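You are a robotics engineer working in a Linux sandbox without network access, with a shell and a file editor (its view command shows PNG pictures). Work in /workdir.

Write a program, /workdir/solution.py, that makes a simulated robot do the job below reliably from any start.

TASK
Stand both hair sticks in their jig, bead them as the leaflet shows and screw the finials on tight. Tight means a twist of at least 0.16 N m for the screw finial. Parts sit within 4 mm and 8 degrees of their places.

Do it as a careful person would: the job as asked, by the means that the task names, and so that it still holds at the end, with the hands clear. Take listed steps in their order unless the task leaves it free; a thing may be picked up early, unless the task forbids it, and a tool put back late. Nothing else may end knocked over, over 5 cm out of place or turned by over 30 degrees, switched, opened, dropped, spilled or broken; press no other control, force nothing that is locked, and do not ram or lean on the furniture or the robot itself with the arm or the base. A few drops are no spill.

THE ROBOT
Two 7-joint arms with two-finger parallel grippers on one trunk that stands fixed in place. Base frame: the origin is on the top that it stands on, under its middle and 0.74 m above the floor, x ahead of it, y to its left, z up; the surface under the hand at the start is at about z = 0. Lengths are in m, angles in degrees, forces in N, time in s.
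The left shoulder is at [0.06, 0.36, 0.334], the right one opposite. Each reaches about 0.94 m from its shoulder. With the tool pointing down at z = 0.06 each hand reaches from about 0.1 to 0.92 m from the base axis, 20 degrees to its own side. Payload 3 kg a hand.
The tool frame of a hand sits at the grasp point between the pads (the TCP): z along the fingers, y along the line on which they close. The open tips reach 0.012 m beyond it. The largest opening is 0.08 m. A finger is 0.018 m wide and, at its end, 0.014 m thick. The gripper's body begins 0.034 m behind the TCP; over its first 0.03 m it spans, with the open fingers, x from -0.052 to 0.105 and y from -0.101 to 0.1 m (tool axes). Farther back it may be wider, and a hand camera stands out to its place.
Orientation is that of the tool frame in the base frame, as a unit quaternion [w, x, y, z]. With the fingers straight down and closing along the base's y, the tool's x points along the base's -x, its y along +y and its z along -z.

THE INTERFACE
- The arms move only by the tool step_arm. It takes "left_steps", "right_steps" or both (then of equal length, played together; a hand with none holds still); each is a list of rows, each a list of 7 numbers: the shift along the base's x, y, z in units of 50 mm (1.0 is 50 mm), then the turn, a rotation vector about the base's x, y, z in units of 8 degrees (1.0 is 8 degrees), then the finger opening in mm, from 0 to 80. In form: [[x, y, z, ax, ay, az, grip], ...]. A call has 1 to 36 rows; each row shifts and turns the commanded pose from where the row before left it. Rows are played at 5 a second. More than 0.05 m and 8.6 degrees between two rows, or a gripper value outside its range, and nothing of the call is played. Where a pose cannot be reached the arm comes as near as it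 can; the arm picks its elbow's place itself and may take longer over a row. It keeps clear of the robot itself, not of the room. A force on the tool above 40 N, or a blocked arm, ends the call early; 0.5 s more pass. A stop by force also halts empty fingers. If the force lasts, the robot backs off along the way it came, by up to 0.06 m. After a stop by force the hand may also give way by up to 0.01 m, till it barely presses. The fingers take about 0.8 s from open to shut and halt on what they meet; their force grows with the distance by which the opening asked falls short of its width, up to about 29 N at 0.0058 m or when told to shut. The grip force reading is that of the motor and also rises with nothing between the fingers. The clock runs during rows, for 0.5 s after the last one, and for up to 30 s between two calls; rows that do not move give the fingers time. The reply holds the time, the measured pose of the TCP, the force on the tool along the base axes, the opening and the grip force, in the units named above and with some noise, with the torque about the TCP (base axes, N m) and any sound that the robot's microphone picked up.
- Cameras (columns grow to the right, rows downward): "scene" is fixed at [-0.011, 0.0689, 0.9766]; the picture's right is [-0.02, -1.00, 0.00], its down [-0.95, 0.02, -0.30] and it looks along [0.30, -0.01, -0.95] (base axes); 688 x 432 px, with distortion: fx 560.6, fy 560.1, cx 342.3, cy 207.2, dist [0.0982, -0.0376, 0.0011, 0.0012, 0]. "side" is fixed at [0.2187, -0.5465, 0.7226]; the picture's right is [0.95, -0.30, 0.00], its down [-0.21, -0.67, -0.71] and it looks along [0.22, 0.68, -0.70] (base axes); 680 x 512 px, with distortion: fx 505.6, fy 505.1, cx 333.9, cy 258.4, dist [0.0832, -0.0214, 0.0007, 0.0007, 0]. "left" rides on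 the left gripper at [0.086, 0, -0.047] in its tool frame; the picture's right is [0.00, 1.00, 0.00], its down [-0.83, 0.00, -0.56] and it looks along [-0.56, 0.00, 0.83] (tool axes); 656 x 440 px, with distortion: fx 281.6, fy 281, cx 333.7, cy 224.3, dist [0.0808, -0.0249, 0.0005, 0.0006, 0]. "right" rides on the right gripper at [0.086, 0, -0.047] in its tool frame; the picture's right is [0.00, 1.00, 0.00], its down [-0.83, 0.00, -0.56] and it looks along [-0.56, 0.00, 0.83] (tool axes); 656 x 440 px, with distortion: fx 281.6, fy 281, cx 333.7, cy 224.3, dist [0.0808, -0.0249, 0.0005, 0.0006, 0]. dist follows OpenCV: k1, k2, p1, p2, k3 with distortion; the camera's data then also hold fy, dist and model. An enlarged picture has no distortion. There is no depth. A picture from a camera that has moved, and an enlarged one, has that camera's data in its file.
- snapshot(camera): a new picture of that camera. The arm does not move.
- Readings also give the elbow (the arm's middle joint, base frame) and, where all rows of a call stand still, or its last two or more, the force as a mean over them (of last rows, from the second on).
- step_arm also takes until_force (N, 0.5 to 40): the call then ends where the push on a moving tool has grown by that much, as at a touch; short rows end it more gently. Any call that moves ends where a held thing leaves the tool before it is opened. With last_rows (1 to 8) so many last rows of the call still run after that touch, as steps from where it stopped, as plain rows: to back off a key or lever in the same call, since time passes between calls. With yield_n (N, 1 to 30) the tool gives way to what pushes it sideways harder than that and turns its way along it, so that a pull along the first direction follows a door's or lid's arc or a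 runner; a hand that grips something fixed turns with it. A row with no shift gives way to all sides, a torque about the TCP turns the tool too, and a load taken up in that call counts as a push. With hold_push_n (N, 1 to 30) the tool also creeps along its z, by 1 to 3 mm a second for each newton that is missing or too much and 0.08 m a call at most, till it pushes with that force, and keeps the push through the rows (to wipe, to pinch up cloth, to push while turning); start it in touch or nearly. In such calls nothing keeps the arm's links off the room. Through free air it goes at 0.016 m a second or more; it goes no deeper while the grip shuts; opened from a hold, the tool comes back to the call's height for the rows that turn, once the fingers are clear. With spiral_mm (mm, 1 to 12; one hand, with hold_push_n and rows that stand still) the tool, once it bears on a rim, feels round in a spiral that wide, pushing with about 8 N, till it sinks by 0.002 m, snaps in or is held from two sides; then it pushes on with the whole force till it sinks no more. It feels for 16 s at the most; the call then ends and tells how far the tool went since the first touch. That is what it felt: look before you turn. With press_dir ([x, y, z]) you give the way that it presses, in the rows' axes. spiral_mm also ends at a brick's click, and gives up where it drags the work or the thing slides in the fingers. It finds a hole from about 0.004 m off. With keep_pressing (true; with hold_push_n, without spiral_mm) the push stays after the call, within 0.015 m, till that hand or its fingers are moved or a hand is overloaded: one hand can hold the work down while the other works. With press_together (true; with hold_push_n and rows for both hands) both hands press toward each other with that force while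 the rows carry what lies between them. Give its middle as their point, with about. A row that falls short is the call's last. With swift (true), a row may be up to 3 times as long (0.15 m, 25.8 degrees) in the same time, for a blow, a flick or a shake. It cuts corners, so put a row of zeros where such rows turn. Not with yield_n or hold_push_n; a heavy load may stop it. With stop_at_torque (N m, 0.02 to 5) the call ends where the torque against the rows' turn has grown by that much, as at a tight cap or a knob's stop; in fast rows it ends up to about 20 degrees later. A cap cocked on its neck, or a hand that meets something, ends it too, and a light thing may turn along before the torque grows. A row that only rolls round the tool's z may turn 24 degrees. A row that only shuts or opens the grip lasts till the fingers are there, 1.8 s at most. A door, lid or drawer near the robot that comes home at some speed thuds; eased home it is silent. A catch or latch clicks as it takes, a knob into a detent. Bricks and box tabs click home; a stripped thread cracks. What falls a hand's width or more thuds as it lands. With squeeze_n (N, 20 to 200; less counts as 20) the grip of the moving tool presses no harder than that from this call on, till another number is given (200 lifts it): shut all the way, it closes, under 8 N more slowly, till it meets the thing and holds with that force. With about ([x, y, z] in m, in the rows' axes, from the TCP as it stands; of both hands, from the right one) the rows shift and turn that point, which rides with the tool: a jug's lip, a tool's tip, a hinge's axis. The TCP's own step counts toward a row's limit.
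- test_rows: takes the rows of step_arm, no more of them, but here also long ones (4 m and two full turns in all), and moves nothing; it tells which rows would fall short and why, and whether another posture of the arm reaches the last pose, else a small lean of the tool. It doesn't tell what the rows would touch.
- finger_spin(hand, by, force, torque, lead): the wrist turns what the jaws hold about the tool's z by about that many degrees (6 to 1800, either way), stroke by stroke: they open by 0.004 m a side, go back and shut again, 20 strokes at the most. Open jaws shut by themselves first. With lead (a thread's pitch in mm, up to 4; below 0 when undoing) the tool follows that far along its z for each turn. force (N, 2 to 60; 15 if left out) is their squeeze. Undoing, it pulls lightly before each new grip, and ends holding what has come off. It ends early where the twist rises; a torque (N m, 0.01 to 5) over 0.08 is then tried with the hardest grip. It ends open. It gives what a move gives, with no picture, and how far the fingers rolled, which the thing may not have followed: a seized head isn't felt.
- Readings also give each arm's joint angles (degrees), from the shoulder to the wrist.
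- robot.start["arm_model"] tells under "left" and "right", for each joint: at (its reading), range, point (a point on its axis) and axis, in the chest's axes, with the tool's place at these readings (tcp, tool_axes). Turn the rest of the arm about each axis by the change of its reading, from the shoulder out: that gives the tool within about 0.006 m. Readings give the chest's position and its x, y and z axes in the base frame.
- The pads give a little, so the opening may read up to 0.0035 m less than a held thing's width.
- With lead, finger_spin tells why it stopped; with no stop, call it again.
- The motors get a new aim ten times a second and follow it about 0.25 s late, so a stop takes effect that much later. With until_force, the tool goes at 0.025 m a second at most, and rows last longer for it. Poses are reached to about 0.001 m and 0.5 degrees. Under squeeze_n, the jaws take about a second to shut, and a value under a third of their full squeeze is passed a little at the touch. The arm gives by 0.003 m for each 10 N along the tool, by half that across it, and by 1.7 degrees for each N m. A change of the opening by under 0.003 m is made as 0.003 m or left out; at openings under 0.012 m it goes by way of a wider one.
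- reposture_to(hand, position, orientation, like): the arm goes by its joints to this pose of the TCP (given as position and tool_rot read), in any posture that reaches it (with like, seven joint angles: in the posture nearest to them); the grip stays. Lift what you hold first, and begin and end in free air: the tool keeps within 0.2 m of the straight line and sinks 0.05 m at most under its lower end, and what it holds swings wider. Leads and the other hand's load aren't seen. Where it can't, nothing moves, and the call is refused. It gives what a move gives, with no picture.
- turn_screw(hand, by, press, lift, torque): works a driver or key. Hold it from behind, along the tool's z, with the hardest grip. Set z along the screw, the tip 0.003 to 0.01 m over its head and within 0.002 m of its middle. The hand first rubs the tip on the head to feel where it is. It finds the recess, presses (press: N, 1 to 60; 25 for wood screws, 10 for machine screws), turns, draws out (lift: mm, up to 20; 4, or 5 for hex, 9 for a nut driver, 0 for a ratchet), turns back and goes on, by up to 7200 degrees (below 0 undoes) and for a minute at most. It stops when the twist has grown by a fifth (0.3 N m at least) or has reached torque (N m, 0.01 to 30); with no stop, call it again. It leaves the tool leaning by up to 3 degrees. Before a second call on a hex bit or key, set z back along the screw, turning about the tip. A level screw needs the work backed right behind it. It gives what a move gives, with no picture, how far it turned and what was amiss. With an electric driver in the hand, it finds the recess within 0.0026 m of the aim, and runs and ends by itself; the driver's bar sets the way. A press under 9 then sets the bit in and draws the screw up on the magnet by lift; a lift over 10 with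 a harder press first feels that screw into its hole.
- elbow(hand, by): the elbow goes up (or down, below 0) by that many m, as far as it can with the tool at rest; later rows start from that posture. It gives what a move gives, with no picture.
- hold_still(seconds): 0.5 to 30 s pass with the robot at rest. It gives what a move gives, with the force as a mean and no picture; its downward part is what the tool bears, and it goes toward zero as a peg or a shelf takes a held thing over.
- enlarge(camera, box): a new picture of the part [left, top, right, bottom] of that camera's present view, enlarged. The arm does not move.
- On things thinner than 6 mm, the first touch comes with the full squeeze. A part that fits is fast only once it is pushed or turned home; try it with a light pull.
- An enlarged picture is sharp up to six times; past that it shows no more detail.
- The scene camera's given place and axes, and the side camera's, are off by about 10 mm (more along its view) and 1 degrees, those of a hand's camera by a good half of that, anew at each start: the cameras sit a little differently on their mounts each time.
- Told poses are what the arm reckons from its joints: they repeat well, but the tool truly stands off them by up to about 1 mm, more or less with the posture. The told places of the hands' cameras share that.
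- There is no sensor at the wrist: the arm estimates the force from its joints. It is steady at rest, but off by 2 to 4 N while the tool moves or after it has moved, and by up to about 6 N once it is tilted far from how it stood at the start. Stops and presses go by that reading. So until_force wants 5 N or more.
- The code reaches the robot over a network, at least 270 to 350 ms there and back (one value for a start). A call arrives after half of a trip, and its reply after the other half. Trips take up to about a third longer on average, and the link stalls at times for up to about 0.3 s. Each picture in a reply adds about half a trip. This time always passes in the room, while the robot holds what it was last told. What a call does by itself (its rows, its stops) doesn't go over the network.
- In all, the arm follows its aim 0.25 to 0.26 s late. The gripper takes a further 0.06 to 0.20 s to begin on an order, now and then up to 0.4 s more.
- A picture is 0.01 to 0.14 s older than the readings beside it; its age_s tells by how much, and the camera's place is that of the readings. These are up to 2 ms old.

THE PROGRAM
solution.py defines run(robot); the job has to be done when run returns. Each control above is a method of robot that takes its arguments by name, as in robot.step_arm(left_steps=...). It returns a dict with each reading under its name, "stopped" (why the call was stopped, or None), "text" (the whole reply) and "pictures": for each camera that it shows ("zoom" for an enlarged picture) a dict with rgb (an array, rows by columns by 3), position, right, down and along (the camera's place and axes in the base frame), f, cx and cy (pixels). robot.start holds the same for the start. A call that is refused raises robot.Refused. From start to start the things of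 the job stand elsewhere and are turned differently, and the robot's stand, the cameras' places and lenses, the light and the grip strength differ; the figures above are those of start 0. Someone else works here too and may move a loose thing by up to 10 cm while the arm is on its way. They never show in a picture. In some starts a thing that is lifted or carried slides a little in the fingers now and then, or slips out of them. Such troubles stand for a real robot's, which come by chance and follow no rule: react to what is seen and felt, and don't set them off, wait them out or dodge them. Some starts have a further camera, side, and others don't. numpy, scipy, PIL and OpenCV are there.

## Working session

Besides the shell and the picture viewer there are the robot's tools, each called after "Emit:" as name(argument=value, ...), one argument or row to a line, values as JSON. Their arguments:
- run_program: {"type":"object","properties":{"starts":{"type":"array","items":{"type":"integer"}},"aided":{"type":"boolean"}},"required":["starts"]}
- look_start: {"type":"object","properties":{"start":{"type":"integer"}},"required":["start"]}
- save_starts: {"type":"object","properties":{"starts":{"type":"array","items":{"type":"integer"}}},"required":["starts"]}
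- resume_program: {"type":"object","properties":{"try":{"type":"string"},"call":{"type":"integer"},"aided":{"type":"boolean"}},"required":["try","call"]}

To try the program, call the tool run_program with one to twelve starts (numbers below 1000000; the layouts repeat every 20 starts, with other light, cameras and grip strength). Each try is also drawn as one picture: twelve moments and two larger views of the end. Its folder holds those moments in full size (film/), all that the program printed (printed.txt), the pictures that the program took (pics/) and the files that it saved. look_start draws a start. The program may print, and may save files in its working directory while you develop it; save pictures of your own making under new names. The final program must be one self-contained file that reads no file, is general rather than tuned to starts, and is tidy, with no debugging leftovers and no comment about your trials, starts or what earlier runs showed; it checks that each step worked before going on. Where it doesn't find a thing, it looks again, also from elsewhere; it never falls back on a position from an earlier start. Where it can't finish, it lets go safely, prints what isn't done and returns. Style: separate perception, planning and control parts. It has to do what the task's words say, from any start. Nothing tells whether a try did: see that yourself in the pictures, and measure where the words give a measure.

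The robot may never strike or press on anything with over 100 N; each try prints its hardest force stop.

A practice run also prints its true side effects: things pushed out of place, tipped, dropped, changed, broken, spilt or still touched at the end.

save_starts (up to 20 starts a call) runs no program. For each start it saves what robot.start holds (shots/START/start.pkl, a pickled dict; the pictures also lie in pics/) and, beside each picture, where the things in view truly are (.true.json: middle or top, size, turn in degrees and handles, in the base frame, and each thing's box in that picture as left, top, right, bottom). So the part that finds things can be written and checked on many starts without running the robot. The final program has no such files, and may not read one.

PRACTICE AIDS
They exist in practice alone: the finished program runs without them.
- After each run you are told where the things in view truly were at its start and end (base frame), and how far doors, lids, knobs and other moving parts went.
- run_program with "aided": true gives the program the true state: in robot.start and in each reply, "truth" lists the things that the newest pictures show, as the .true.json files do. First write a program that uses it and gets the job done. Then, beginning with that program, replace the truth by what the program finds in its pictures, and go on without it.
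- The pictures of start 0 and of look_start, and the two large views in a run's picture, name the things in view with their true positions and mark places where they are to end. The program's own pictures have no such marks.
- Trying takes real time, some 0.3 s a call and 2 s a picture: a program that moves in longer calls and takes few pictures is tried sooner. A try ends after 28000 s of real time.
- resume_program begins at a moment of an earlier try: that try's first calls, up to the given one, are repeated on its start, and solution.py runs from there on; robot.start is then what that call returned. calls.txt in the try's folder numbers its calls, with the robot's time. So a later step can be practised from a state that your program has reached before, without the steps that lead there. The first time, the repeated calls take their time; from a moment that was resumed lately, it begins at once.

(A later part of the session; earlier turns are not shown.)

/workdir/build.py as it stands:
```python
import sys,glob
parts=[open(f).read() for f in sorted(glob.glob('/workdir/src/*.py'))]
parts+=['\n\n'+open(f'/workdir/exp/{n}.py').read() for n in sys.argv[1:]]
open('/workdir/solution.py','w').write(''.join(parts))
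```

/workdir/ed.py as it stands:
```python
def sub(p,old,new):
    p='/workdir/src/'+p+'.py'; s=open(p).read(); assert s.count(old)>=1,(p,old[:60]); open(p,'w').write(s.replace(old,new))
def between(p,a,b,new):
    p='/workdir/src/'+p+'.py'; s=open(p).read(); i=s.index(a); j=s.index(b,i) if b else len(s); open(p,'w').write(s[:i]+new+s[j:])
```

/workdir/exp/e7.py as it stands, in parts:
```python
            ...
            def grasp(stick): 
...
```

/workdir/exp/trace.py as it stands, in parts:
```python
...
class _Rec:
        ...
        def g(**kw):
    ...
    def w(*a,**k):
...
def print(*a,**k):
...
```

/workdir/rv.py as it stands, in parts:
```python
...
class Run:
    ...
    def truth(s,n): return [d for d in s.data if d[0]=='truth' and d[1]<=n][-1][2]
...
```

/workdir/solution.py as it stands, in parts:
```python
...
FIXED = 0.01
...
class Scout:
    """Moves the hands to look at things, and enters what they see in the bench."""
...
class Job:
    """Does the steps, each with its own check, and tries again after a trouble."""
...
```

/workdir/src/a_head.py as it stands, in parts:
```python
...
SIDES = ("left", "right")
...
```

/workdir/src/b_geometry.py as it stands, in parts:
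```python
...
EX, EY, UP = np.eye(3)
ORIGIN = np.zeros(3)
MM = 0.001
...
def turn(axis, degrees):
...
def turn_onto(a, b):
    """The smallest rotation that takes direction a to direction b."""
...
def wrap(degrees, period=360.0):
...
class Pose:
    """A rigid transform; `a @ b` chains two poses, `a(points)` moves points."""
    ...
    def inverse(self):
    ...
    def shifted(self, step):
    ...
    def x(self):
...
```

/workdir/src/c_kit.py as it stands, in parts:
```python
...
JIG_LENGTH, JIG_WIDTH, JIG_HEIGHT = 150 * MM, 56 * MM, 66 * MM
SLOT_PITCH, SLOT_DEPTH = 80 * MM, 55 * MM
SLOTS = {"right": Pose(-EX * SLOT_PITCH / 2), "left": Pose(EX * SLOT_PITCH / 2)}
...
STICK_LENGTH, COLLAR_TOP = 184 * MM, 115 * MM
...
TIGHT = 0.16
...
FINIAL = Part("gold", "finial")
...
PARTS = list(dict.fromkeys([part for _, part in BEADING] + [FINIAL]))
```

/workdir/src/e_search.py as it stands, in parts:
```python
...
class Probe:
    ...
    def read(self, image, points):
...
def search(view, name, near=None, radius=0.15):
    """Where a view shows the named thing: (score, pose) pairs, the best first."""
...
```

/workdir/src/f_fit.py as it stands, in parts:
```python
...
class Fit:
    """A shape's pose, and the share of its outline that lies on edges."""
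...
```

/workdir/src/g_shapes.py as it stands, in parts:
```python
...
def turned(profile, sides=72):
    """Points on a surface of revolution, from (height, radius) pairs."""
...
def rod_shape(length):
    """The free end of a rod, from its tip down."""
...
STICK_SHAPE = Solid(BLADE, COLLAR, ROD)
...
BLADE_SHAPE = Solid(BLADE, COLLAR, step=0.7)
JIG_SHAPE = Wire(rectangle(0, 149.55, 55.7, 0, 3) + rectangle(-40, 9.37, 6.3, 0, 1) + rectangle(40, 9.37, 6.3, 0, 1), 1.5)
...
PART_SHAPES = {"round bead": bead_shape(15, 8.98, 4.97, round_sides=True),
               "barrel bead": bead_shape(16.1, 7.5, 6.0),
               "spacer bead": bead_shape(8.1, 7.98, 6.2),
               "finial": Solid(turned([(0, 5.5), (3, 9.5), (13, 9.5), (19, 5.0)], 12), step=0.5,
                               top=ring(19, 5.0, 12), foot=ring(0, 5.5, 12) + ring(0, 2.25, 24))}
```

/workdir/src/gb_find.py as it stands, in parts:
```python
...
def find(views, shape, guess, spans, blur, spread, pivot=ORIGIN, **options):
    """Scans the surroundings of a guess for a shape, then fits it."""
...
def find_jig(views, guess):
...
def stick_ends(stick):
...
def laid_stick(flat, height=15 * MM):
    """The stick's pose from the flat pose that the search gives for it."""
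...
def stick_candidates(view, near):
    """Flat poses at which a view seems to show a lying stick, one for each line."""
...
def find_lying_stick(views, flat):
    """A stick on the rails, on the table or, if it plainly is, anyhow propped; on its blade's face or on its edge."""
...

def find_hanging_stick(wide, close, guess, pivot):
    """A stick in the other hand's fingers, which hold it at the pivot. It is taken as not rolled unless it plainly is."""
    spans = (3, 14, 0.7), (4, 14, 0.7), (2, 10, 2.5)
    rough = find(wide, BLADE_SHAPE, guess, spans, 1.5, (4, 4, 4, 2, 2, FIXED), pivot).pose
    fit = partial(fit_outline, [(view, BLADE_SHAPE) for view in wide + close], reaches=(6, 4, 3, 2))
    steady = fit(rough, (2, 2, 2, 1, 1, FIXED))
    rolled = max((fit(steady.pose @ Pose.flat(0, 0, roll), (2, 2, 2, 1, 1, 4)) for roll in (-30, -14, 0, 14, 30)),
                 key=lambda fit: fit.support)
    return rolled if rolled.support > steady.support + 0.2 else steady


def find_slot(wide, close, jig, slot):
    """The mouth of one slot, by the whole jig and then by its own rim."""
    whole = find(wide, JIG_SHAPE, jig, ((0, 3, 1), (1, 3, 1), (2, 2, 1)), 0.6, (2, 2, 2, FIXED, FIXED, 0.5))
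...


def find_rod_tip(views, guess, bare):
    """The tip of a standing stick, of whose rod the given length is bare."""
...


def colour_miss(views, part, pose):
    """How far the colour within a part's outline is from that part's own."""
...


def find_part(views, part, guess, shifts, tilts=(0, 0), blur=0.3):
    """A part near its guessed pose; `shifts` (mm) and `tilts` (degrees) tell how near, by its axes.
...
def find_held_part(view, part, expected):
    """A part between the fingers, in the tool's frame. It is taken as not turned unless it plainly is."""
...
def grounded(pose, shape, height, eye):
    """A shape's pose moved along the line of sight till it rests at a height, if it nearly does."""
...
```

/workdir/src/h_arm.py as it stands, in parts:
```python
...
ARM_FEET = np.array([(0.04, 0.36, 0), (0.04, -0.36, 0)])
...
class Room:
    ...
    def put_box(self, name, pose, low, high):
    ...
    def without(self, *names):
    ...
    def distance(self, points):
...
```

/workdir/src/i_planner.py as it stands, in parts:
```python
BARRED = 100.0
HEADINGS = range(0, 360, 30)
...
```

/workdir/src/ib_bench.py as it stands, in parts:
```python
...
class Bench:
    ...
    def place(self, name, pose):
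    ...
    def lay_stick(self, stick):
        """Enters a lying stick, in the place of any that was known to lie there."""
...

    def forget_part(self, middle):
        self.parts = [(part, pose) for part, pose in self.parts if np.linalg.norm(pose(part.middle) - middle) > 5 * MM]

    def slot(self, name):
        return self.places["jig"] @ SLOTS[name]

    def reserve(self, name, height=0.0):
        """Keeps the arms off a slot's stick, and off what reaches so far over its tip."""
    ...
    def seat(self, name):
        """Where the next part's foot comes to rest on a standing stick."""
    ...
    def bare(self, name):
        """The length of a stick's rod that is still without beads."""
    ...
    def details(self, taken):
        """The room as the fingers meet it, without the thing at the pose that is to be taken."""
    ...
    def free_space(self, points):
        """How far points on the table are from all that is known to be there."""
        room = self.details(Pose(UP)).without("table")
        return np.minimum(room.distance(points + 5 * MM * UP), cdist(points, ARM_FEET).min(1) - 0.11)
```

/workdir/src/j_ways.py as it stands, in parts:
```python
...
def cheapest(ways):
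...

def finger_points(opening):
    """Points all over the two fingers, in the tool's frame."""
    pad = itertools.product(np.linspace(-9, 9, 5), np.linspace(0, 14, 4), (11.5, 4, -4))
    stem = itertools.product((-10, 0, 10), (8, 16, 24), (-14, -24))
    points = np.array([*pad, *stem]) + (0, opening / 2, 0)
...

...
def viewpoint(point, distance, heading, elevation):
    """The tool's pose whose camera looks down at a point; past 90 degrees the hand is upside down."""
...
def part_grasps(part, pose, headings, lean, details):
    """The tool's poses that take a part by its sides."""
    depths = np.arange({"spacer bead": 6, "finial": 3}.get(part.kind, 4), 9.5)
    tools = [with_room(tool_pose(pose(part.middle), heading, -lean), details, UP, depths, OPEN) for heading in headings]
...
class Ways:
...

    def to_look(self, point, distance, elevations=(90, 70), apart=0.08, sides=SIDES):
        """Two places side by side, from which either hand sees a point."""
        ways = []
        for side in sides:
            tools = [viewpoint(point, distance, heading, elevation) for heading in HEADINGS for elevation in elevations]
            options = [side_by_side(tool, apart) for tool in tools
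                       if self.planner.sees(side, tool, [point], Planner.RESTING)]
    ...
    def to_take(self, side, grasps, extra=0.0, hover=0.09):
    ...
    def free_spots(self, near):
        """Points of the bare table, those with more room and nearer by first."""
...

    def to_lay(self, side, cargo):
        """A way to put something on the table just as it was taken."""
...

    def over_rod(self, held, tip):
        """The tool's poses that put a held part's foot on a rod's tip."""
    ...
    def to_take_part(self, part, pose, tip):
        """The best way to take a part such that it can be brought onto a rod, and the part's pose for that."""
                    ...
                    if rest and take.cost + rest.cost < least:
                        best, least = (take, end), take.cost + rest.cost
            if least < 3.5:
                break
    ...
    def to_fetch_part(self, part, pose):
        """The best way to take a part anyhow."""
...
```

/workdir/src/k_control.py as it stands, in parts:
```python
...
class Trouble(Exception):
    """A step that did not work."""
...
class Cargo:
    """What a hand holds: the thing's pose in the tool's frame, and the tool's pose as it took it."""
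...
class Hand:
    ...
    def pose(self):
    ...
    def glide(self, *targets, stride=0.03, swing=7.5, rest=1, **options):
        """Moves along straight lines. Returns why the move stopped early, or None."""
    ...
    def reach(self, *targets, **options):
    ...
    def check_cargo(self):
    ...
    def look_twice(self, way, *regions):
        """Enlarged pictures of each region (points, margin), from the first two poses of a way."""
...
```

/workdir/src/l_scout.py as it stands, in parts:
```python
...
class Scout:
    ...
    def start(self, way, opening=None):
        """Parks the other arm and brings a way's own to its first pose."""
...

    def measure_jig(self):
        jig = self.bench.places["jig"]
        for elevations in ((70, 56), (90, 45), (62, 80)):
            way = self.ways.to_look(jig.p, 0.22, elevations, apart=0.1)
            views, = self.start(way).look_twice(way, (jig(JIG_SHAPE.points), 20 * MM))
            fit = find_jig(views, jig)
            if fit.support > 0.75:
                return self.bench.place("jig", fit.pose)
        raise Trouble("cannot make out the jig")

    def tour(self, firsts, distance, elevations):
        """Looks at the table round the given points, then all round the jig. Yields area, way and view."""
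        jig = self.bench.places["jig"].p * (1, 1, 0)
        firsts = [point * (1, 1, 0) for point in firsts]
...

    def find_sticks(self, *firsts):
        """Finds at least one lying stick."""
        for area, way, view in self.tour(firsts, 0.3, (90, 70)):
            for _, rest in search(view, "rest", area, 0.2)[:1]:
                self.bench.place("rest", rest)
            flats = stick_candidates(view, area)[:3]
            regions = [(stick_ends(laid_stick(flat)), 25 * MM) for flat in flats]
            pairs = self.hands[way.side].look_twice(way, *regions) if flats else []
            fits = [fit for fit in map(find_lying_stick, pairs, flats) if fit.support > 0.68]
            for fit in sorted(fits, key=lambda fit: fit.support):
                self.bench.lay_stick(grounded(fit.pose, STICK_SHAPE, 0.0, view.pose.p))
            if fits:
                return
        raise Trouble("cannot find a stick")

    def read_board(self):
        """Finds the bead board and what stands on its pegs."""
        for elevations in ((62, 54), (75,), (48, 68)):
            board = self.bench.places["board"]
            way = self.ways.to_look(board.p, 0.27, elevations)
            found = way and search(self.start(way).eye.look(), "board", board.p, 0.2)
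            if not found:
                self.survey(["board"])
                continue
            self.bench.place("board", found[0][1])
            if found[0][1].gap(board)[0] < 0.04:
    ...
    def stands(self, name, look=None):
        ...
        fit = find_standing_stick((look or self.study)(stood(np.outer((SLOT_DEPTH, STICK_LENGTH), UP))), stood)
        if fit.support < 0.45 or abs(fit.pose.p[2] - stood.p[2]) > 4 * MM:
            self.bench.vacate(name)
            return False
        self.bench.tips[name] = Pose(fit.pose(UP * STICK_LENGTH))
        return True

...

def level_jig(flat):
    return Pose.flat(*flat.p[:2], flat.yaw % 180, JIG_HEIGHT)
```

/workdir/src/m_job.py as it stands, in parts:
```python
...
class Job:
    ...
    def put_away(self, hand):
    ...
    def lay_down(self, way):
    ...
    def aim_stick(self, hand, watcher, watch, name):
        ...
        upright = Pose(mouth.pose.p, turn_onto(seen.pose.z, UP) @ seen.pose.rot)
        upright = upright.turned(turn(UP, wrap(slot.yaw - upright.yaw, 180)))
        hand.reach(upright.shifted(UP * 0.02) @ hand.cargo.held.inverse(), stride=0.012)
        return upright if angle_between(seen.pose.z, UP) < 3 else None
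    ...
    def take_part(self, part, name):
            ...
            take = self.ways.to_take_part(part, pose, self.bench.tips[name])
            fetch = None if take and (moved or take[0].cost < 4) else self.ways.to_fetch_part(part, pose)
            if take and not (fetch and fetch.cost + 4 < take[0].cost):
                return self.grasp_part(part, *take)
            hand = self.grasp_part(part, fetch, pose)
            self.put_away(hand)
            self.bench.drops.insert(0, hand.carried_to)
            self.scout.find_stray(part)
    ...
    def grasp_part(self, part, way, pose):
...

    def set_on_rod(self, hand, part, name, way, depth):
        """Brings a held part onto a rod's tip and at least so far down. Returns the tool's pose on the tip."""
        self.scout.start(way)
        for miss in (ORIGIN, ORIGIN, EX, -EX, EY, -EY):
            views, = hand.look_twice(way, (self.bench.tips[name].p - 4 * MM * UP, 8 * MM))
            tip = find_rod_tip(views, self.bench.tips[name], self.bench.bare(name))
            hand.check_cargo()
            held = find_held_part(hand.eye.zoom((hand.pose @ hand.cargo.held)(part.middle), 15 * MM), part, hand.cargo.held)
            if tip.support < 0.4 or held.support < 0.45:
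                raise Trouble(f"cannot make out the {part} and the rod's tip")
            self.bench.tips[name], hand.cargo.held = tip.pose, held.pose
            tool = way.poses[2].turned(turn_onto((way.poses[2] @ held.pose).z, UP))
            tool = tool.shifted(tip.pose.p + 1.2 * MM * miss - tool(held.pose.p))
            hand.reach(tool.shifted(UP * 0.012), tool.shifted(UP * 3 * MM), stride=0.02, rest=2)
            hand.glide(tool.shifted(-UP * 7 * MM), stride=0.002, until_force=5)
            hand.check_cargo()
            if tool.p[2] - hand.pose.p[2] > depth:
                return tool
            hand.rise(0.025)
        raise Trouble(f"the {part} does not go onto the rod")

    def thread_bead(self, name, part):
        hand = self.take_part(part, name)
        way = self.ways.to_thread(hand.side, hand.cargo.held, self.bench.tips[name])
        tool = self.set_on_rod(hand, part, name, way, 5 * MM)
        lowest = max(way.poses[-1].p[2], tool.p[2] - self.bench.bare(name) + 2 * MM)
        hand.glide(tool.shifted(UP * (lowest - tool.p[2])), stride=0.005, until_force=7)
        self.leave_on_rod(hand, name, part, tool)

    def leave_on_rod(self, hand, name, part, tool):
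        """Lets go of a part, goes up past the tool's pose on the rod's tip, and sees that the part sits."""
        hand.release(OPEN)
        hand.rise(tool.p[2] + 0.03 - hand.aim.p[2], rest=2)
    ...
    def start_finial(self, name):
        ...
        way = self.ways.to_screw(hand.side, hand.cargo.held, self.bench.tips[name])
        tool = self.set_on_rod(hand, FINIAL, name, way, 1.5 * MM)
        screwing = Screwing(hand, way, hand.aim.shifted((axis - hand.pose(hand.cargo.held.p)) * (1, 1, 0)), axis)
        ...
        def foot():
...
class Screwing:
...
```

View /workdir/tmp/m.png

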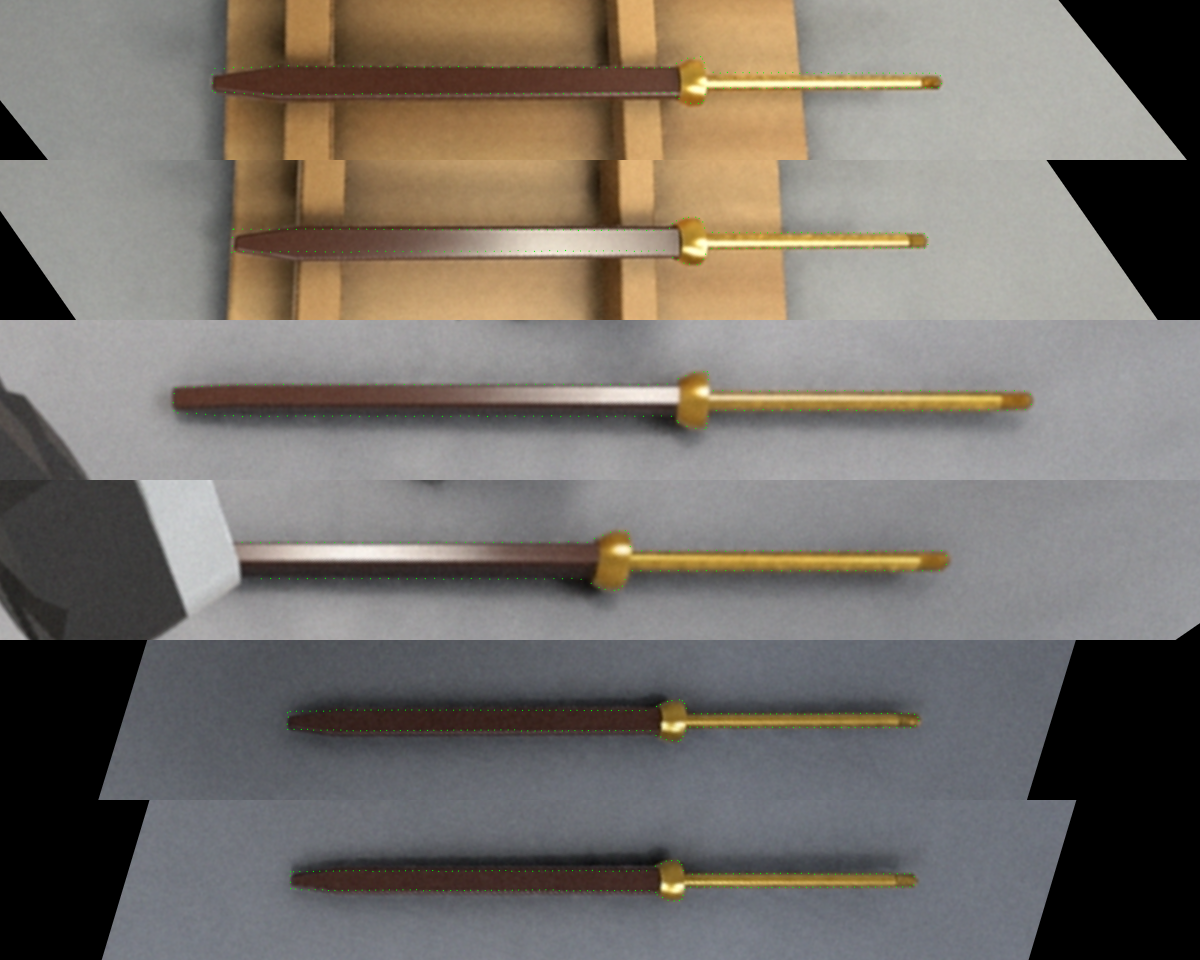

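```bash
cd /workdir && python3 - <<'E'
exec(open('ed.py').read())
between('gb_find','def find_hanging_stick','def find_slot','''def find_hanging_stick(wide, close, guess, pivot):
    """A stick in the other hand's fingers, which hold it at the pivot. It counts as rolled only if it plainly is."""
    spans = (3, 14, 0.7), (4, 14, 0.7), (2, 10, 2.5)
    rough = find(wide, BLADE_SHAPE, guess, spans, 1.5, (4, 4, 4, 2, 2, FIXED), pivot).pose
    fit = partial(fit_outline, [(view, BLADE_SHAPE) for view in wide + close], reaches=(6, 4, 3, 2))
    steady = fit(rough, (2, 2, 2, 1, 1, FIXED))
    rolls = (-28, -14, 14, 28, 90)
    rolled = max((fit(steady.pose @ Pose.flat(0, 0, roll), (2, 2, 2, 1, 1, FIXED)) for roll in rolls),
                 key=lambda fit: fit.support)
    return rolled if rolled.support > steady.support + 0.12 else steady


''')
between('gb_find','def find_rod_tip','def colour_miss','''def find_rod_tip(views, guess, bare, bead=None):
    """The tip of a standing stick, of whose rod the given length is bare. Its top bead tells where to look, too."""
    shape = rod_shape(min(bare - 1.5 * MM, 25 * MM))
    spans = (0, 5, 0.4), (1, 5, 0.4), (2, 1.5, 0.5)
    fits = [find(views, shape, guess, spans, 0.25, (2, 2, 1, 1, 1, FIXED), reaches=(6, 4, 3, 2))]
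    if bead:
        rise = UP * (bare + bead.height)
        guess = find_part(views, bead, guess.shifted(-rise), (5, 5, 1.5)).pose.shifted(rise)
        spans = (0, 0.8, 0.4), (1, 0.8, 0.4)
        fits.append(find(views, shape, guess, spans, 0.25, (0.4, 0.4, 0.2, 1, 1, FIXED), reaches=(4, 3, 2)))
    fit = max(fits, key=lambda fit: fit.support)
    return Fit(Pose(fit.pose.p), fit.support)


''')
# bench
sub('ib_bench','''    def slot(self, name):''','''    def set_tip(self, name, point):
        """Enters where a standing stick's tip leans to; its height is known."""
        self.tips[name] = Pose((*point[:2], JIG_HEIGHT - SLOT_DEPTH + STICK_LENGTH))

    def slot(self, name):''')
sub('ib_bench','''    def forget_part(self, middle):
        self.parts = [(part, pose) for part, pose in self.parts if np.linalg.norm(pose(part.middle) - middle) > 5 * MM]
''','''    def forget_part(self, middle):
        self.parts = [(part, pose) for part, pose in self.parts if np.linalg.norm(pose(part.middle) - middle) > 5 * MM]
        self.drops = [drop for drop in self.drops if np.linalg.norm(drop - middle) > 15 * MM]
''')
sub('ib_bench','''        room = self.details(Pose(UP)).without("table")
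        return np.minimum(room.distance(points + 5 * MM * UP), cdist(points, ARM_FEET).min(1) - 0.11)''','''        room = self.details(Pose(UP)).without("table")
        for k, drop in enumerate(self.drops):
            room.put_box(f"drop {k}", Pose(drop), (-0.01, -0.01, -0.01), (0.01, 0.01, 0.01))
        return np.minimum(room.distance(points + 5 * MM * UP), cdist(points, ARM_FEET).min(1) - 0.11)''')
# ways
sub('j_ways','''    pad = itertools.product(np.linspace(-9, 9, 5), np.linspace(0, 14, 4), (11.5, 4, -4))
''','''    profile = [(0, 11.5), (6, 11.2), (-6, 11.2), *itertools.product((-9, 0, 9), (8, 2, -4))]
    pad = [(x, y, z) for x, z in profile for y in np.linspace(0, 14, 4)]
''')
sub('j_ways','''depths = np.arange({"spacer bead": 6, "finial": 3}.get(part.kind, 4), 9.5)''','''depths = np.arange({"spacer bead": 6, "finial": 3}.get(part.kind, 4), 10.1, 0.5)''')
sub('j_ways','''    def to_look(self, point, distance, elevations=(90, 70), apart=0.08, sides=SIDES):
        """Two places side by side, from which either hand sees a point."""
        ways = []
        for side in sides:
            tools = [viewpoint(point, distance, heading, elevation) for heading in HEADINGS for elevation in elevations]
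''','''    def to_look(self, point, distance, elevations, apart=0.08, headings=HEADINGS):
        """Two places side by side, from which either hand sees a point."""
        ways = []
        for side in SIDES:
            tools = [viewpoint(point, distance, heading, elevation) for heading in headings for elevation in elevations]
''')
# scout
between('l_scout','    def measure_jig','    def tour','''    def measure_jig(self):
        for elevations in ((70, 56), (90, 45), (62, 80)):
            way = self.ways.to_look(self.bench.places["jig"].p, 0.22, elevations, apart=0.1)
            hand = self.start(way)
            for _, flat in search(hand.eye.look(), "jig", self.bench.places["jig"].p)[:1]:
                self.bench.place("jig", level_jig(flat))
            jig = self.bench.places["jig"]
            fit = find_jig(hand.look_twice(way, (jig(JIG_SHAPE.points), 20 * MM))[0], jig)
            if fit.support > 0.75:
                return self.bench.place("jig", fit.pose)
        raise Trouble("cannot make out the jig")

''')
between('l_scout','    def find_sticks','    def read_board','''    def find_sticks(self, *firsts):
        """Finds at least one lying stick."""
        for area, _, view in self.tour(firsts, 0.3, (90, 70)):
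            for _, rest in search(view, "rest", area, 0.2)[:1]:
                self.bench.place("rest", rest)
            sticks = filter(None, map(self.measure_stick, stick_candidates(view, area)[:3]))
            sticks = list(itertools.islice(sticks, len(SLOTS) - len(self.bench.tips)))
            for stick in sticks:
                self.bench.lay_stick(stick)
            if sticks:
                return
        raise Trouble("cannot find a stick")

    def measure_stick(self, flat):
        """A lying stick's pose from two close views, best from right over it and along it, or None."""
        look = partial(self.ways.to_look, flat.p, 0.25, (90, 75, 60))
        way = look(apart=0.05, headings=(flat.yaw, flat.yaw + 180)) or look()
        if way:
            views, = self.start(way).look_twice(way, (stick_ends(laid_stick(flat)), 18 * MM))
            fit = find_lying_stick(views, flat)
            if fit.support > 0.66:
                return grounded(fit.pose, STICK_SHAPE, 0.0, (views[0].pose.p + views[1].pose.p) / 2)
        return None

''')
sub('l_scout','''abs(fit.pose.p[2] - stood.p[2]) > 4 * MM:''','''abs(fit.pose.p[2] - stood.p[2]) > 7 * MM:''')
sub('l_scout','''        self.bench.tips[name] = Pose(fit.pose(UP * STICK_LENGTH))
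''','''        self.bench.set_tip(name, fit.pose(UP * STICK_LENGTH))
''')
sub('l_scout','''

def level_jig(flat):''','''
    def lifted(self, hand, name, height):
        """Whether a stick's beads have come up by a height, with the hand that is over them."""
        beads = self.bench.beads[name][::-1]
        feet = [self.bench.seat(name).shifted(UP * (height - under)) for under in np.cumsum([bead.height for bead in beads])]
        view = hand.eye.zoom([foot.p for foot in feet], 20 * MM)
        return sum(find_part([view], bead, foot, (3, 3, 2)).support > 0.4 for bead, foot in zip(beads, feet)) > 1


def level_jig(flat):''')
# job
sub('m_job','''        upright = upright.turned(turn(UP, wrap(slot.yaw - upright.yaw, 180)))
''','''        roll = wrap(slot.yaw - upright.yaw, 180)
        if abs(roll) > 35:
            raise Trouble("the stick has turned in the fingers")
        upright = upright.turned(turn(UP, roll))
''')
between('m_job','    def set_on_rod','    def thread_bead','''    def set_on_rod(self, hand, part, name, way, depth):
        """Brings a held part onto a rod's tip and at least so far down. Returns the tool's pose on the tip."""
        self.scout.start(way)
        for miss in (ORIGIN, ORIGIN, EX, -EX, EY, -EY):
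            tool = self.aim_part(hand, part, name, way).shifted(1.2 * MM * miss)
            hand.reach(tool.shifted(UP * 0.012), tool.shifted(UP * 3 * MM), stride=0.02, rest=2)
            hand.glide(tool.shifted(-UP * 7 * MM), stride=0.002, until_force=5)
            hand.check_cargo()
            if tool.p[2] - hand.pose.p[2] > depth:
                return tool
            pushed = hand.aim
            hand.rise(0.025, rest=2)
            if part is FINIAL and self.scout.lifted(hand, name, 0.025):
                hand.glide(pushed.shifted(UP * 4 * MM), pushed.shifted(-UP * 3 * MM), stride=0.003, until_force=5)
                return tool
        raise Trouble(f"the {part} does not go onto the rod")

    def aim_part(self, hand, part, name, way):
        """Measures a held part and a rod's tip. Returns the tool's pose that puts the part's foot on the tip."""
        views, = hand.look_twice(way, (self.bench.tips[name].p - 4 * MM * UP, 8 * MM))
        tip = find_rod_tip(views, self.bench.tips[name], self.bench.bare(name), *self.bench.beads[name][-1:])
        hand.check_cargo()
        view = hand.eye.zoom((hand.pose @ hand.cargo.held)(part.middle), 15 * MM)
        held = find_held_part(view, part, hand.cargo.held)
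        if tip.support < 0.4 or held.support < 0.45:
            raise Trouble(f"cannot make out the {part} and the rod's tip")
        self.bench.set_tip(name, tip.pose.p)
        hand.cargo.held = held.pose
        tool = way.poses[2].turned(turn_onto((way.poses[2] @ held.pose).z, UP))
        return tool.shifted(tip.pose.p - tool(held.pose.p))

''')
sub('m_job','self.set_on_rod(hand, FINIAL, name, way, 1.5 * MM)','self.set_on_rod(hand, FINIAL, name, way, 2 * MM)')
E
cat tmp/w5.py; cat src/h_arm.py | sed -n 95,145p
```

```text
exec(open('tmp/w.py').read())
import sys
for s in map(int,sys.argv[1:]):
    pl,b,ways,rd=setup(s); b.sticks=[]
    for n in SLOTS: b.reserve(n); b.tips[n]=Pose(b.slot(n).p+UP*0.129)
    K={'screw finial':FINIAL,'round bead':PARTS[0],'spacer bead':PARTS[1],'barrel bead':PARTS[2]}
    b.parts=[(K[t['name']],Pose((*t['centre'][:2],0.02))) for t in truth(s) if t['name'] in K]
    for p,pose in sorted(b.parts,key=lambda x:np.hypot(x[1].p[0]-.06,x[1].p[1]-.36))[:3]:
        f=ways.to_fetch_part(p,pose); g=f.poses[-1]
        c=Cargo(g.inverse()@pose,g,p.width,np.concatenate(PART_SHAPES[p.kind].pieces))
        l=ways.to_lay(f.side,c); new=l.poses[1]@c.held; new=new.shifted(-UP*new.p[2])
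        t=ways.to_take_part(p,new,b.tips['left'])
        print(s,p.kind,np.round(pose.p,2),d(f),'| lay',d(l),'| take',d(t[0]) if t else None,flush=True)
        shoulder, elbow, wrist = self.points[[1, 3, 4]]
        upper = shoulder + 0.316 * unit(self.points[2] - shoulder)
        lower = elbow + (wrist - elbow) - self.axes[4] * ((wrist - elbow) @ self.axes[4])
        foot = shoulder * (1, 1, 0)
        balls = [(-1, foot + (x, y, z), radius) for x, y, z, radius in BASE_BALLS]
        balls += [(1, shoulder + side * self.axes[1], 0.068) for side in (-0.065, 0, 0.065)]
        balls += [(2, shoulder + share * (upper - shoulder), 0.07) for share in (0.3, 0.55, 0.8)]
        balls += [(2, elbow + side * self.axes[3], 0.065) for side in (-0.055, 0, 0.055)]
        balls += [(4, lower + share * (wrist - lower), 0.068) for share in (0.2, 0.4, 0.6, 0.8)]
        balls += [(4, wrist + side * self.axes[5], 0.058) for side in (-0.065, 0, 0.065)]
        balls += [(6, self.home_tool(ball[:3]), ball[3]) for ball in HAND_BALLS]
        return tuple(np.array(column) for column in zip(*balls))

    def balls(self, joints, load=NO_LOAD):
        """Centres and radii of the arm's balls and of those that ride in the tool's frame."""
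        link, centre, radius = self.body
        link = np.r_[link, np.full(len(load), 6)]
        centre = np.r_[centre, self.home_tool(load[:, :3])]
        rots, shifts = self.links(joints)
        moved = np.einsum("nkij,kj->nki", rots[:, link], centre) + shifts[:, link]
        return np.where(link[:, None] < 0, centre, moved), np.r_[radius, load[:, 3]], link


class Room:
    """What the arms keep clear of: convex solids, each given by its faces."""

    def __init__(self):
        self.solids = {}
        self.put_box("table", Pose(), (-2, -2, -1), (2, 2, 0))
        self.put_box("mast foot", Pose(), (-0.06, -0.06, 0), (0.06, 0.06, 0.08))
        self.put_box("mast plate", Pose(), (-0.14, -0.04, 0), (0.085, 0.04, 0.13))
        self.put_box("mast", Pose(), (-0.17, -0.045, 0), (0.0, 0.045, 1.0))

    def put_box(self, name, pose, low, high):
        normals = np.r_[pose.rot.T, -pose.rot.T]
        self.solids[name] = normals, normals @ pose.p + np.r_[high, -np.array(low, float)]

    def put_easel(self, name, pose, width):
        """A card that leans back from its front foot line, which runs along the pose's x."""
        self.put_box(name, pose, (-width / 2, 0, 0), (width / 2, LEAFLET_DEPTH, LEAFLET_HEIGHT))
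        normals, offsets = self.solids[name]
        face = pose.rot @ turn(EX, -LEAFLET_LEAN) @ -EY
        self.solids[name] = np.r_[normals, [face]], np.r_[offsets, face @ pose.p]

    def without(self, *names):
        room = copy.copy(self)
        room.solids = {name: solid for name, solid in self.solids.items() if name not in names}
        return room

    def distance(self, points):
        return np.min([(points @ normals.T - offsets).max(-1) for normals, offsets in self.solids.values()], 0)
```

```bash
cd /workdir && python3 - <<'E'
exec(open('ed.py').read())
between('j_ways','    def to_lay(self, side, cargo):','    def over_rod','''    def lays(self, side, cargo):
        """Ways to put something on the table just as it was taken, one for each stretch of free spots."""
        for spots in np.array_split(self.free_spots(cargo.grasp.p)[:120], 15):
            tools = [Pose(spot + UP * 0.015, turn(UP, yaw) @ cargo.grasp.rot)
                     for spot in spots for yaw in range(0, 360, 60)]
            room = np.array([self.bench.free_space((tool @ cargo.held)(cargo.hull) * (1, 1, 0)).min() for tool in tools])
            yield cheapest(self.to_take(side, tools, 20 * np.clip(0.05 - room, 0, None) + BARRED * (room < 0.01)))

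    def to_lay(self, side, cargo):
        return first_cheap(self.lays(side, cargo), 3)

    def to_lay_for_threading(self, side, cargo, part, tip):
        """A way to put a part on the table where it can be taken anew and brought onto a rod."""
        def with_onward_cost(way):
            pose = way.poses[1] @ cargo.held
            take = self.to_take_part(part, pose.shifted(-UP * pose(cargo.hull)[:, 2].min()), tip)
            return replace(way, cost=way.cost + (take[0].cost if take else 20))

        return first_cheap(map(with_onward_cost, filter(None, self.lays(side, cargo))), 5)

''')
sub('j_ways','''def finger_points(opening):''','''def first_cheap(ways, cost):
    """The first way that costs less than so much, or else the cheapest."""
    best = None
    for way in ways:
        best = cheapest([best, way])
        if best and best.cost < cost:
            break
    return best


def finger_points(opening):''')
sub('j_ways','''                        best, least = (take, end), take.cost + rest.cost
''','''                        least = take.cost + rest.cost
                        best = replace(take, cost=least), end
''')
sub('m_job','''            fetch = None if take and (moved or take[0].cost < 4) else self.ways.to_fetch_part(part, pose)
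            if take and not (fetch and fetch.cost + 4 < take[0].cost):
                return self.grasp_part(part, *take)
            hand = self.grasp_part(part, fetch, pose)
            self.put_away(hand)
''','''            fetch = None if take and (moved or take[0].cost < 6) else self.ways.to_fetch_part(part, pose)
            if take and not (fetch and fetch.cost + 5 < take[0].cost):
                return self.grasp_part(part, *take)
            hand = self.grasp_part(part, fetch, pose)
            self.lay_down(self.ways.to_lay_for_threading(hand.side, hand.cargo, part, self.bench.tips[name]))
''')
E
cat tmp/w.py; cat > tmp/w6.py <<'E'
exec(open('tmp/w.py').read())
import sys,time
for s in map(int,sys.argv[1:]):
    pl,b,ways,rd=setup(s); b.sticks=[]
    for n in SLOTS: b.reserve(n); b.tips[n]=Pose(b.slot(n).p+UP*0.129)
    K={'screw finial':FINIAL,'round bead':PARTS[0],'spacer bead':PARTS[1],'barrel bead':PARTS[2]}
    b.parts=[(K[t['name']],Pose((*t['centre'][:2],0.02))) for t in truth(s) if t['name'] in K]
    for p,pose in sorted(b.parts,key=lambda x:np.hypot(x[1].p[0]-.06,x[1].p[1]-.36)):
        t0=time.time()
        t=ways.to_take_part(p,pose,b.tips['left'])
        print(s,p.kind,np.round(pose.p,2),'take',d(t[0]) if t else None,'%.0fs'%(time.time()-t0),flush=True)
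        if t and t[0].cost<6: continue
        f=ways.to_fetch_part(p,pose); g=f.poses[-1]
        c=Cargo(g.inverse()@pose,g,p.width,np.concatenate(PART_SHAPES[p.kind].pieces))
        l=ways.to_lay_for_threading(f.side,c,p,b.tips['left']); new=l.poses[1]@c.held; new=new.shifted(-UP*new.p[2])
        t=ways.to_take_part(p,new,b.tips['left'])
        print('     fetch',d(f),'| lay',d(l),np.round(new.p,2),'| take',d(t[0]) if t else None,'%.0fs'%(time.time()-t0),flush=True)
E
(python3 - 6 < tmp/w6.py > tmp/o6.txt 2>&1 &) ; timeout 570 python3 - 12 < tmp/w6.py; cat tmp/o6.txt
```

```text
from dev import *
import time
JX=pickle.load(open('/workdir/tmp/jigxy.pkl','rb'))
def setup(s):
    st=load_start(s); pl=Planner(st); b=Bench(pl.room); L=true_layout(s)
    b.place('jig',Pose.flat(*JX[s][:2],90,JIG_HEIGHT))
    for n in('leaflet','board','rest'): b.place(n,L[n])
    rd=dict(st)
    for side in SIDES: rd[side+'_joint angles']=Planner.RESTING.copy()
    b.sticks=[]
    for t in truth(s):
        if t['name']=='hair stick':
            f=Pose.flat(*t['centre'][:2],t['yaw']-90,0.0253)
            b.sticks.append(f@Pose((-0.092,0,0),np.array([EY,UP,EX]).T))
    return pl,b,Ways(pl,b,rd),rd
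def d(w): return None if w is None else f'{w.side} {w.cost:.2f} p {np.round(w.poses[-1].p,3)} z {np.round(w.poses[0].z,2)}'
12 round bead [0.22 0.34 0.02] take left 11.41 p [0.218 0.342 0.032] z [-0.24 -0.04 -0.97] 4s
     fetch right 1.84 p [0.218 0.342 0.032] z [-0.24  0.   -0.97] | lay right 4.60 p [0.46  0.197 0.015] z [-0.24  0.   -0.97] [0.46 0.2  0.  ] | take left 3.64 p [0.46  0.197 0.014] z [-0.18 -0.1  -0.98] 21s
12 finial [0.21 0.29 0.02] take left 10.66 p [0.209 0.293 0.031] z [-0.24 -0.04 -0.97] 11s
     fetch right 1.43 p [0.209 0.293 0.031] z [-0.12  0.21 -0.97] | lay right 4.45 p [0.46  0.197 0.015] z [-0.24  0.   -0.97] [0.46 0.2  0.  ] | take left 3.48 p [0.46  0.197 0.014] z [-0.35 -0.06 -0.93] 54s
12 round bead [0.2  0.24 0.02] take left 9.98 p [0.2   0.244 0.032] z [-0.14  0.02 -0.99] 5s
     fetch right 0.58 p [0.2   0.244 0.032] z [ 0.  0. -1.] | lay right 4.19 p [0.5   0.197 0.015] z [ 0.  0. -1.] [0.5 0.2 0. ] | take left 3.67 p [0.5   0.197 0.014] z [-0.1   0.18 -0.98] 21s
12 barrel bead [0.27 0.33 0.02] take left 10.38 p [0.266 0.333 0.032] z [ 0.11  0.09 -0.99] 5s
     fetch right 1.15 p [0.266 0.333 0.032] z [ 0.  0. -1.] | lay right 4.45 p [0.46  0.197 0.015] z [ 0.  0. -1.] [0.46 0.2  0.  ] | take left 3.66 p [0.46  0.197 0.014] z [-0.18 -0.1  -0.98] 22s
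12 barrel bead [0.26 0.28 0.02] take left 7.24 p [0.256 0.284 0.032] z [-0.41  0.23 -0.88] 5s
     fetch right 0.44 p [0.256 0.284 0.032] z [ 0.  0. -1.] | lay right 4.20 p [0.5   0.197 0.015] z [ 0.  0. -1.] [0.5 0.2 0. ] | take left 3.67 p [0.5   0.197 0.014] z [-0.1   0.18 -0.98] 22s
12 spacer bead [0.25 0.24 0.02] take left 6.53 p [0.247 0.235 0.03 ] z [-0.23  0.41 -0.88] 5s
     fetch right 0.43 p [0.247 0.235 0.03 ] z [ 0.  0. -1.] | lay right 4.00 p [0.5   0.197 0.015] z [ 0.  0. -1.] [0.5 0.2 0. ] | take left 3.67 p [0.5   0.197 0.014] z [-0.1   0.18 -0.98] 23s
12 spacer bead [0.3  0.28 0.02] take left 5.21 p [0.303 0.275 0.03 ] z [-0.35  0.06 -0.93] 6s
12 barrel bead [0.29 0.23 0.02] take left 4.84 p [0.294 0.226 0.034] z [ 0.    0.47 -0.88] 6s
12 round bead [0.36 0.32 0.02] take left 4.35 p [0.36  0.315 0.032] z [-0.47  0.   -0.88] 6s
12 round bead [0.35 0.27 0.02] take left 4.18 p [0.351 0.266 0.034] z [-0.41  0.23 -0.88] 6s
12 finial [0.34 0.22 0.02] take left 3.95 p [0.341 0.217 0.031] z [-0.31  0.18 -0.93] 18s
6 round bead [0.21 0.27 0.02] take left 10.68 p [0.208 0.27  0.032] z [-0.12  0.21 -0.97] 4s
     fetch right 1.06 p [0.208 0.27  0.032] z [ 0.  0. -1.] | lay right 6.66 p [0.42  0.147 0.015] z [ 0.  0. -1.] [0.42 0.15 0.  ] | take left 5.06 p [0.42  0.147 0.014] z [ 0.    0.21 -0.98] 45s
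6 barrel bead [0.26 0.28 0.02] take left 7.11 p [0.255 0.282 0.032] z [-0.41  0.23 -0.88] 5s
     fetch right 0.43 p [0.255 0.282 0.032] z [ 0.  0. -1.] | lay right 6.63 p [0.42  0.147 0.015] z [ 0.  0. -1.] [0.42 0.15 0.  ] | take left 5.06 p [0.42  0.147 0.014] z [ 0.    0.21 -0.98] 48s
6 finial [0.22 0.22 0.02] take left 7.26 p [0.221 0.221 0.031] z [-0.41  0.23 -0.88] 11s
     fetch right 0.38 p [0.221 0.221 0.031] z [ 0.  0. -1.] | lay right 7.76 p [0.42  0.147 0.015] z [ 0.  0. -1.] [0.42 0.15 0.  ] | take left 5.34 p [0.42  0.147 0.014] z [ 0.    0.21 -0.98] 73s
6 barrel bead [0.27 0.23 0.02] take left 6.29 p [0.268 0.234 0.032] z [-0.3   0.17 -0.94] 6s
```

```bash
cd /workdir && python3 - <<'E'
exec(open('ed.py').read())
sub('m_job','''            fetch = None if take and (moved or take[0].cost < 6) else self.ways.to_fetch_part(part, pose)
            if take and not (fetch and fetch.cost + 5 < take[0].cost):
''','''            fetch = None if take and (moved or take[0].cost < 8) else self.ways.to_fetch_part(part, pose)
            if take and not (fetch and fetch.cost + 5 < take[0].cost):
''')
sub('j_ways','filter(None, self.lays(side, cargo))), 5)','filter(None, self.lays(side, cargo))), 7)')
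E
cat > exp/e9.py <<'E'
# experiment: the first push of the right finial is judged a miss; the first aim of the left one is off by 3 mm
_sor=Job.set_on_rod; _aim=Job.aim_part; _E={'miss':0}
def _sor2(self,hand,part,name,way,depth):
    if part is FINIAL and name=='right': depth=0.02
    return _sor(self,hand,part,name,way,depth)
def _aim2(self,hand,part,name,way):
    tool=_aim(self,hand,part,name,way)
    if part is FINIAL and name=='left' and not _E['miss']: _E['miss']=1; return tool.shifted(3*MM*EX)
    return tool
Job.set_on_rod=_sor2; Job.aim_part=_aim2
_lf=Scout.lifted
def _lf2(self,hand,name,height):
    r=_lf(self,hand,name,height); print('lifted',name,r); return r
Scout.lifted=_lf2
E
python3 build.py trace e9 && python3 -c "
import ast;ast.parse(open('/workdir/solution.py').read())" && python3 -m pyflakes solution.py 2>/dev/null | head; pkill -f "python3 - 6"
```

```text
(no output)
```

```bash
cd /workdir && cat > tmp/stats.py <<'E'
import re,glob,sys,collections
import numpy as np
S=collections.defaultdict(list)
for f in sorted(glob.glob(f'/workdir/runs/{sys.argv[1]}_*/trace.txt')):
    bad=False
    for l in open(f):
        if '=====' in l: bad=False
        if 'PRINT Trouble' in l: bad=True
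        m=re.match(r'\[ *(\d+) +\S+\] (find_\w+|settle_mount) (.*?)sup (\S+)',l)
        if m and not bad:
            tag=re.sub(r'\[.*','',m[3]).strip().split()[-2:] 
            S[m[2]+(' finial' if 'finial' in tag else '')].append((float(m[4]),f.split('/')[3][-7:].replace('tart','')+':'+m[1]))
for k,v in sorted(S.items()):
    v.sort(); print(k,len(v),'median',v[len(v)//2][0],'low',' '.join(f'{a}@{b}' for a,b in v[:7]))
E
python3 - '02[67]' < tmp/stats.py; for s in 80 86 94 98 99 92; do echo $s; grep let_go runs/027_start$s/trace.txt | awk '{printf "%s ", $(NF-1)}' | sed 's/0\.\([0-9][0-9]\)[0-9]/\1/g'; echo; done
```

```text
find_hanging_stick 47 median 0.8 low 0.44@s76:69 0.45@s73:60 0.47@s76:61 0.7@s95:124 0.71@s65:136 0.72@s91:94 0.73@s72:98
find_held_part 191 median 0.89 low 0.0@s66:210 0.63@s72:203 0.66@s61:215 0.69@s87:293 0.7@s98:122 0.72@s92:421 0.72@s95:421
find_held_part finial 44 median 0.8 low 0.45@s66:534 0.64@s99:316 0.66@s73:545 0.67@s92:1165 0.68@s83:310 0.7@s77:405 0.71@s64:412
find_jig 24 median 0.96 low 0.67@s89:35 0.68@s89:30 0.68@s89:40 0.85@s72:31 0.89@s87:30 0.91@s66:40 0.92@s86:31
find_lying_stick 46 median 0.85 low 0.36@s95:42 0.71@s64:39 0.71@s99:38 0.74@s87:38 0.77@s64:39 0.77@s70:39 0.77@s80:39
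find_part_again 193 median 0.95 low 0.64@s92:387 0.77@s62:109 0.79@s73:237 0.8@s77:260 0.81@s92:237 0.82@s91:241 0.82@s94:244
find_part_again finial 39 median 0.96 low 0.85@s98:307 0.86@s76:506 0.88@s76:415 0.91@s92:1155 0.92@s80:425 0.92@s98:425 0.93@s86:522
find_rod_tip 235 median 0.86 low 0.0@s87:344 0.07@s66:533 0.07@s88:314 0.1@s83:417 0.11@s95:671 0.19@s91:322 0.26@s80:443
find_seated_part 183 median 0.88 low 0.65@s94:219 0.68@s66:418 0.68@s92:353 0.73@s87:236 0.73@s94:172 0.76@s77:212 0.76@s87:196
find_seated_part finial 94 median 0.93 low 0.63@s83:396 0.64@s66:600 0.64@s66:835 0.64@s83:386 0.65@s73:659 0.67@s62:418 0.67@s66:927
find_slot 47 median 0.94 low 0.82@s98:61 0.86@s64:94 0.86@s66:106 0.87@s88:92 0.88@s72:62 0.9@s61:92 0.9@s65:136
find_standing_stick 36 median 0.93 low 0.67@s95:71 0.72@s83:104 0.8@s98:70 0.84@s72:106 0.85@s66:114 0.86@s66:79 0.86@s70:101
find_stick_again 43 median 0.79 low 0.44@s87:42 0.46@s95:78 0.52@s76:149 0.65@s73:44 0.69@s98:77 0.71@s62:74 0.72@s65:43
find_stray_part 48 median 0.66 low 0.31@s61:334 0.43@s61:322 0.45@s61:313 0.46@s61:148 0.46@s61:325 0.46@s62:307 0.47@s61:149
find_stray_part finial 8 median 0.97 low 0.93@s66:797 0.93@s92:1342 0.94@s66:802 0.97@s86:342 0.97@s92:1149 0.98@s92:1144 0.99@s86:347
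settle_mount 44 median 1.0 low 0.87@s95:12 0.89@s61:11 0.89@s80:21 0.89@s86:21 0.9@s87:20 0.91@s77:11 0.91@s87:11
80
gf 01 gf 01 gf 01 gf 01 gf 02 gf 00 gf 02 gf 02 gf 18 gf 11 gf 18 gf 09 gf 16 gf 17 gf 11 gf 14 gf 10 gf 14 gf 20 gf 10 gf -01 gf 01 gf 01 gf 19 gf 03 gf 04 gf 01 gf 05 gf 06 gf 02 gf 15 gf 10 gf 12 gf 23 gf 02 
86
gf 01 gf 03 gf 06 gf 02 gf 03 gf 01 gf 00 gf 02 gf 00 gf 04 gf 01 gf 03 gf 00 gf 01 gf 03 gf 03 gf 02 gf 02 gf 01 gf -02 gf -01 gf 00 gf 03 gf 04 gf 01 gf 07 gf 19 gf 20 gf 02 gf 02 gf 00 gf 02 gf -04 gf 02 gf -01 gf 01 gf 04 gf 03 gf 02 gf 02 gf 02 gf 00 gf -01 gf 01 gf 03 gf 02 gf 02 gf 01 gf 05 gf 14 gf 21 gf 13 gf 21 gf 01 
94
[-0.8, 00 [-0.8, 01 [-0.8, 01 [-0.8, 01 [-0.8, 02 [-0.8, 01 [-0.8, 04 [-0.8, 01 [-0.8, 11 [-0.8, 12 [-0.8, 20 [-0.8, 15 [-0.8, 25 [-0.8, -01 [-0.8, 05 [-0.8, 02 [-0.8, -09 [-0.8, 10 [-0.8, 03 [-0.8, 02 [-0.8, 01 [-0.8, -02 [-0.8, 02 [-0.8, 02 [-0.8, 10 [-0.8, 16 [-0.8, 10 [-0.8, 35 [-0.8, 19 [-0.8, -01 
98
gf 02 gf -04 gf -01 gf -01 gf 02 gf 02 gf 05 gf 00 gf 13 gf 22 gf -01 gf 29 gf 01 gf -01 gf 00 gf 01 gf 01 gf 01 gf 01 gf 01 gf 03 gf 16 gf 21 gf 03 gf 38 gf 00 
99
gf 01 gf 00 gf -01 gf 01 gf 01 gf -01 gf 01 gf -05 gf 11 gf 22 gf 03 gf 11 gf 07 gf 08 gf 23 gf 00 gf 03 gf 02 gf 01 gf 02 gf 02 gf 01 gf -05 gf 02 gf 05 gf 13 gf 17 gf 17 gf 05 gf 22 gf 10 gf 18 gf 21 gf 01 
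92
gf 02 gf 02 gf 02 gf 01 gf 02 gf 03 gf 01 gf 06 gf -09 gf 07 gf 01 gf 12 gf 04 gf 02 gf 03 gf 02 gf 02 gf -05 gf 15 gf 08 gf 16 gf 08 gf 04 gf -01 gf 00 gf 06 gf 03 gf -01 gf 02 gf -02 gf 14 gf 32 gf 11 gf 21 gf 00 gf 03 gf -05 gf 02 gf 07 gf 02 gf 00 gf 02 gf 03 gf 02 gf 02 gf -06 gf 00 gf 05 gf -01 gf 02 gf -03 gf 01 gf 00 gf 03 gf 15 gf 05 gf 37 gf 16 gf 06 gf 09 gf 16 gf 21 gf -01 
```

```bash
cd /workdir && python3 - <<'E'
exec(open('ed.py').read())
between('m_job','    def tighten(self):','    def square_stick','''    def tighten(self):
        """Turns till two strokes of one firm stretch have ended with more twist than is asked. Returns the lesser."""
        twists, firm = [0.0, 0.0], 0
        for count in range(int(9 * 360 / (self.span - self.FACET / 4)) + 35):
            if max(twists[-2:]) < self.FIRM:
                twists = twists[-2:]
                self.drive(0, self.span - count % 3 * self.FACET / 3)
            else:
                last = self.span - 17 * count % min(self.FACET, self.span - 25)
                self.drive(max(last - 60, 0), last, swing=5)
            twists.append(self.let_go())
            firm += twists[-1] > self.FIRM
            if sorted(twists)[-2] > TIGHT + (0.025 if firm < 14 else 0.005):
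                return sorted(twists)[-2]
        raise Trouble("the finial does not come tight")

''')
E
python3 build.py trace e9
```

```text
(no output)
```

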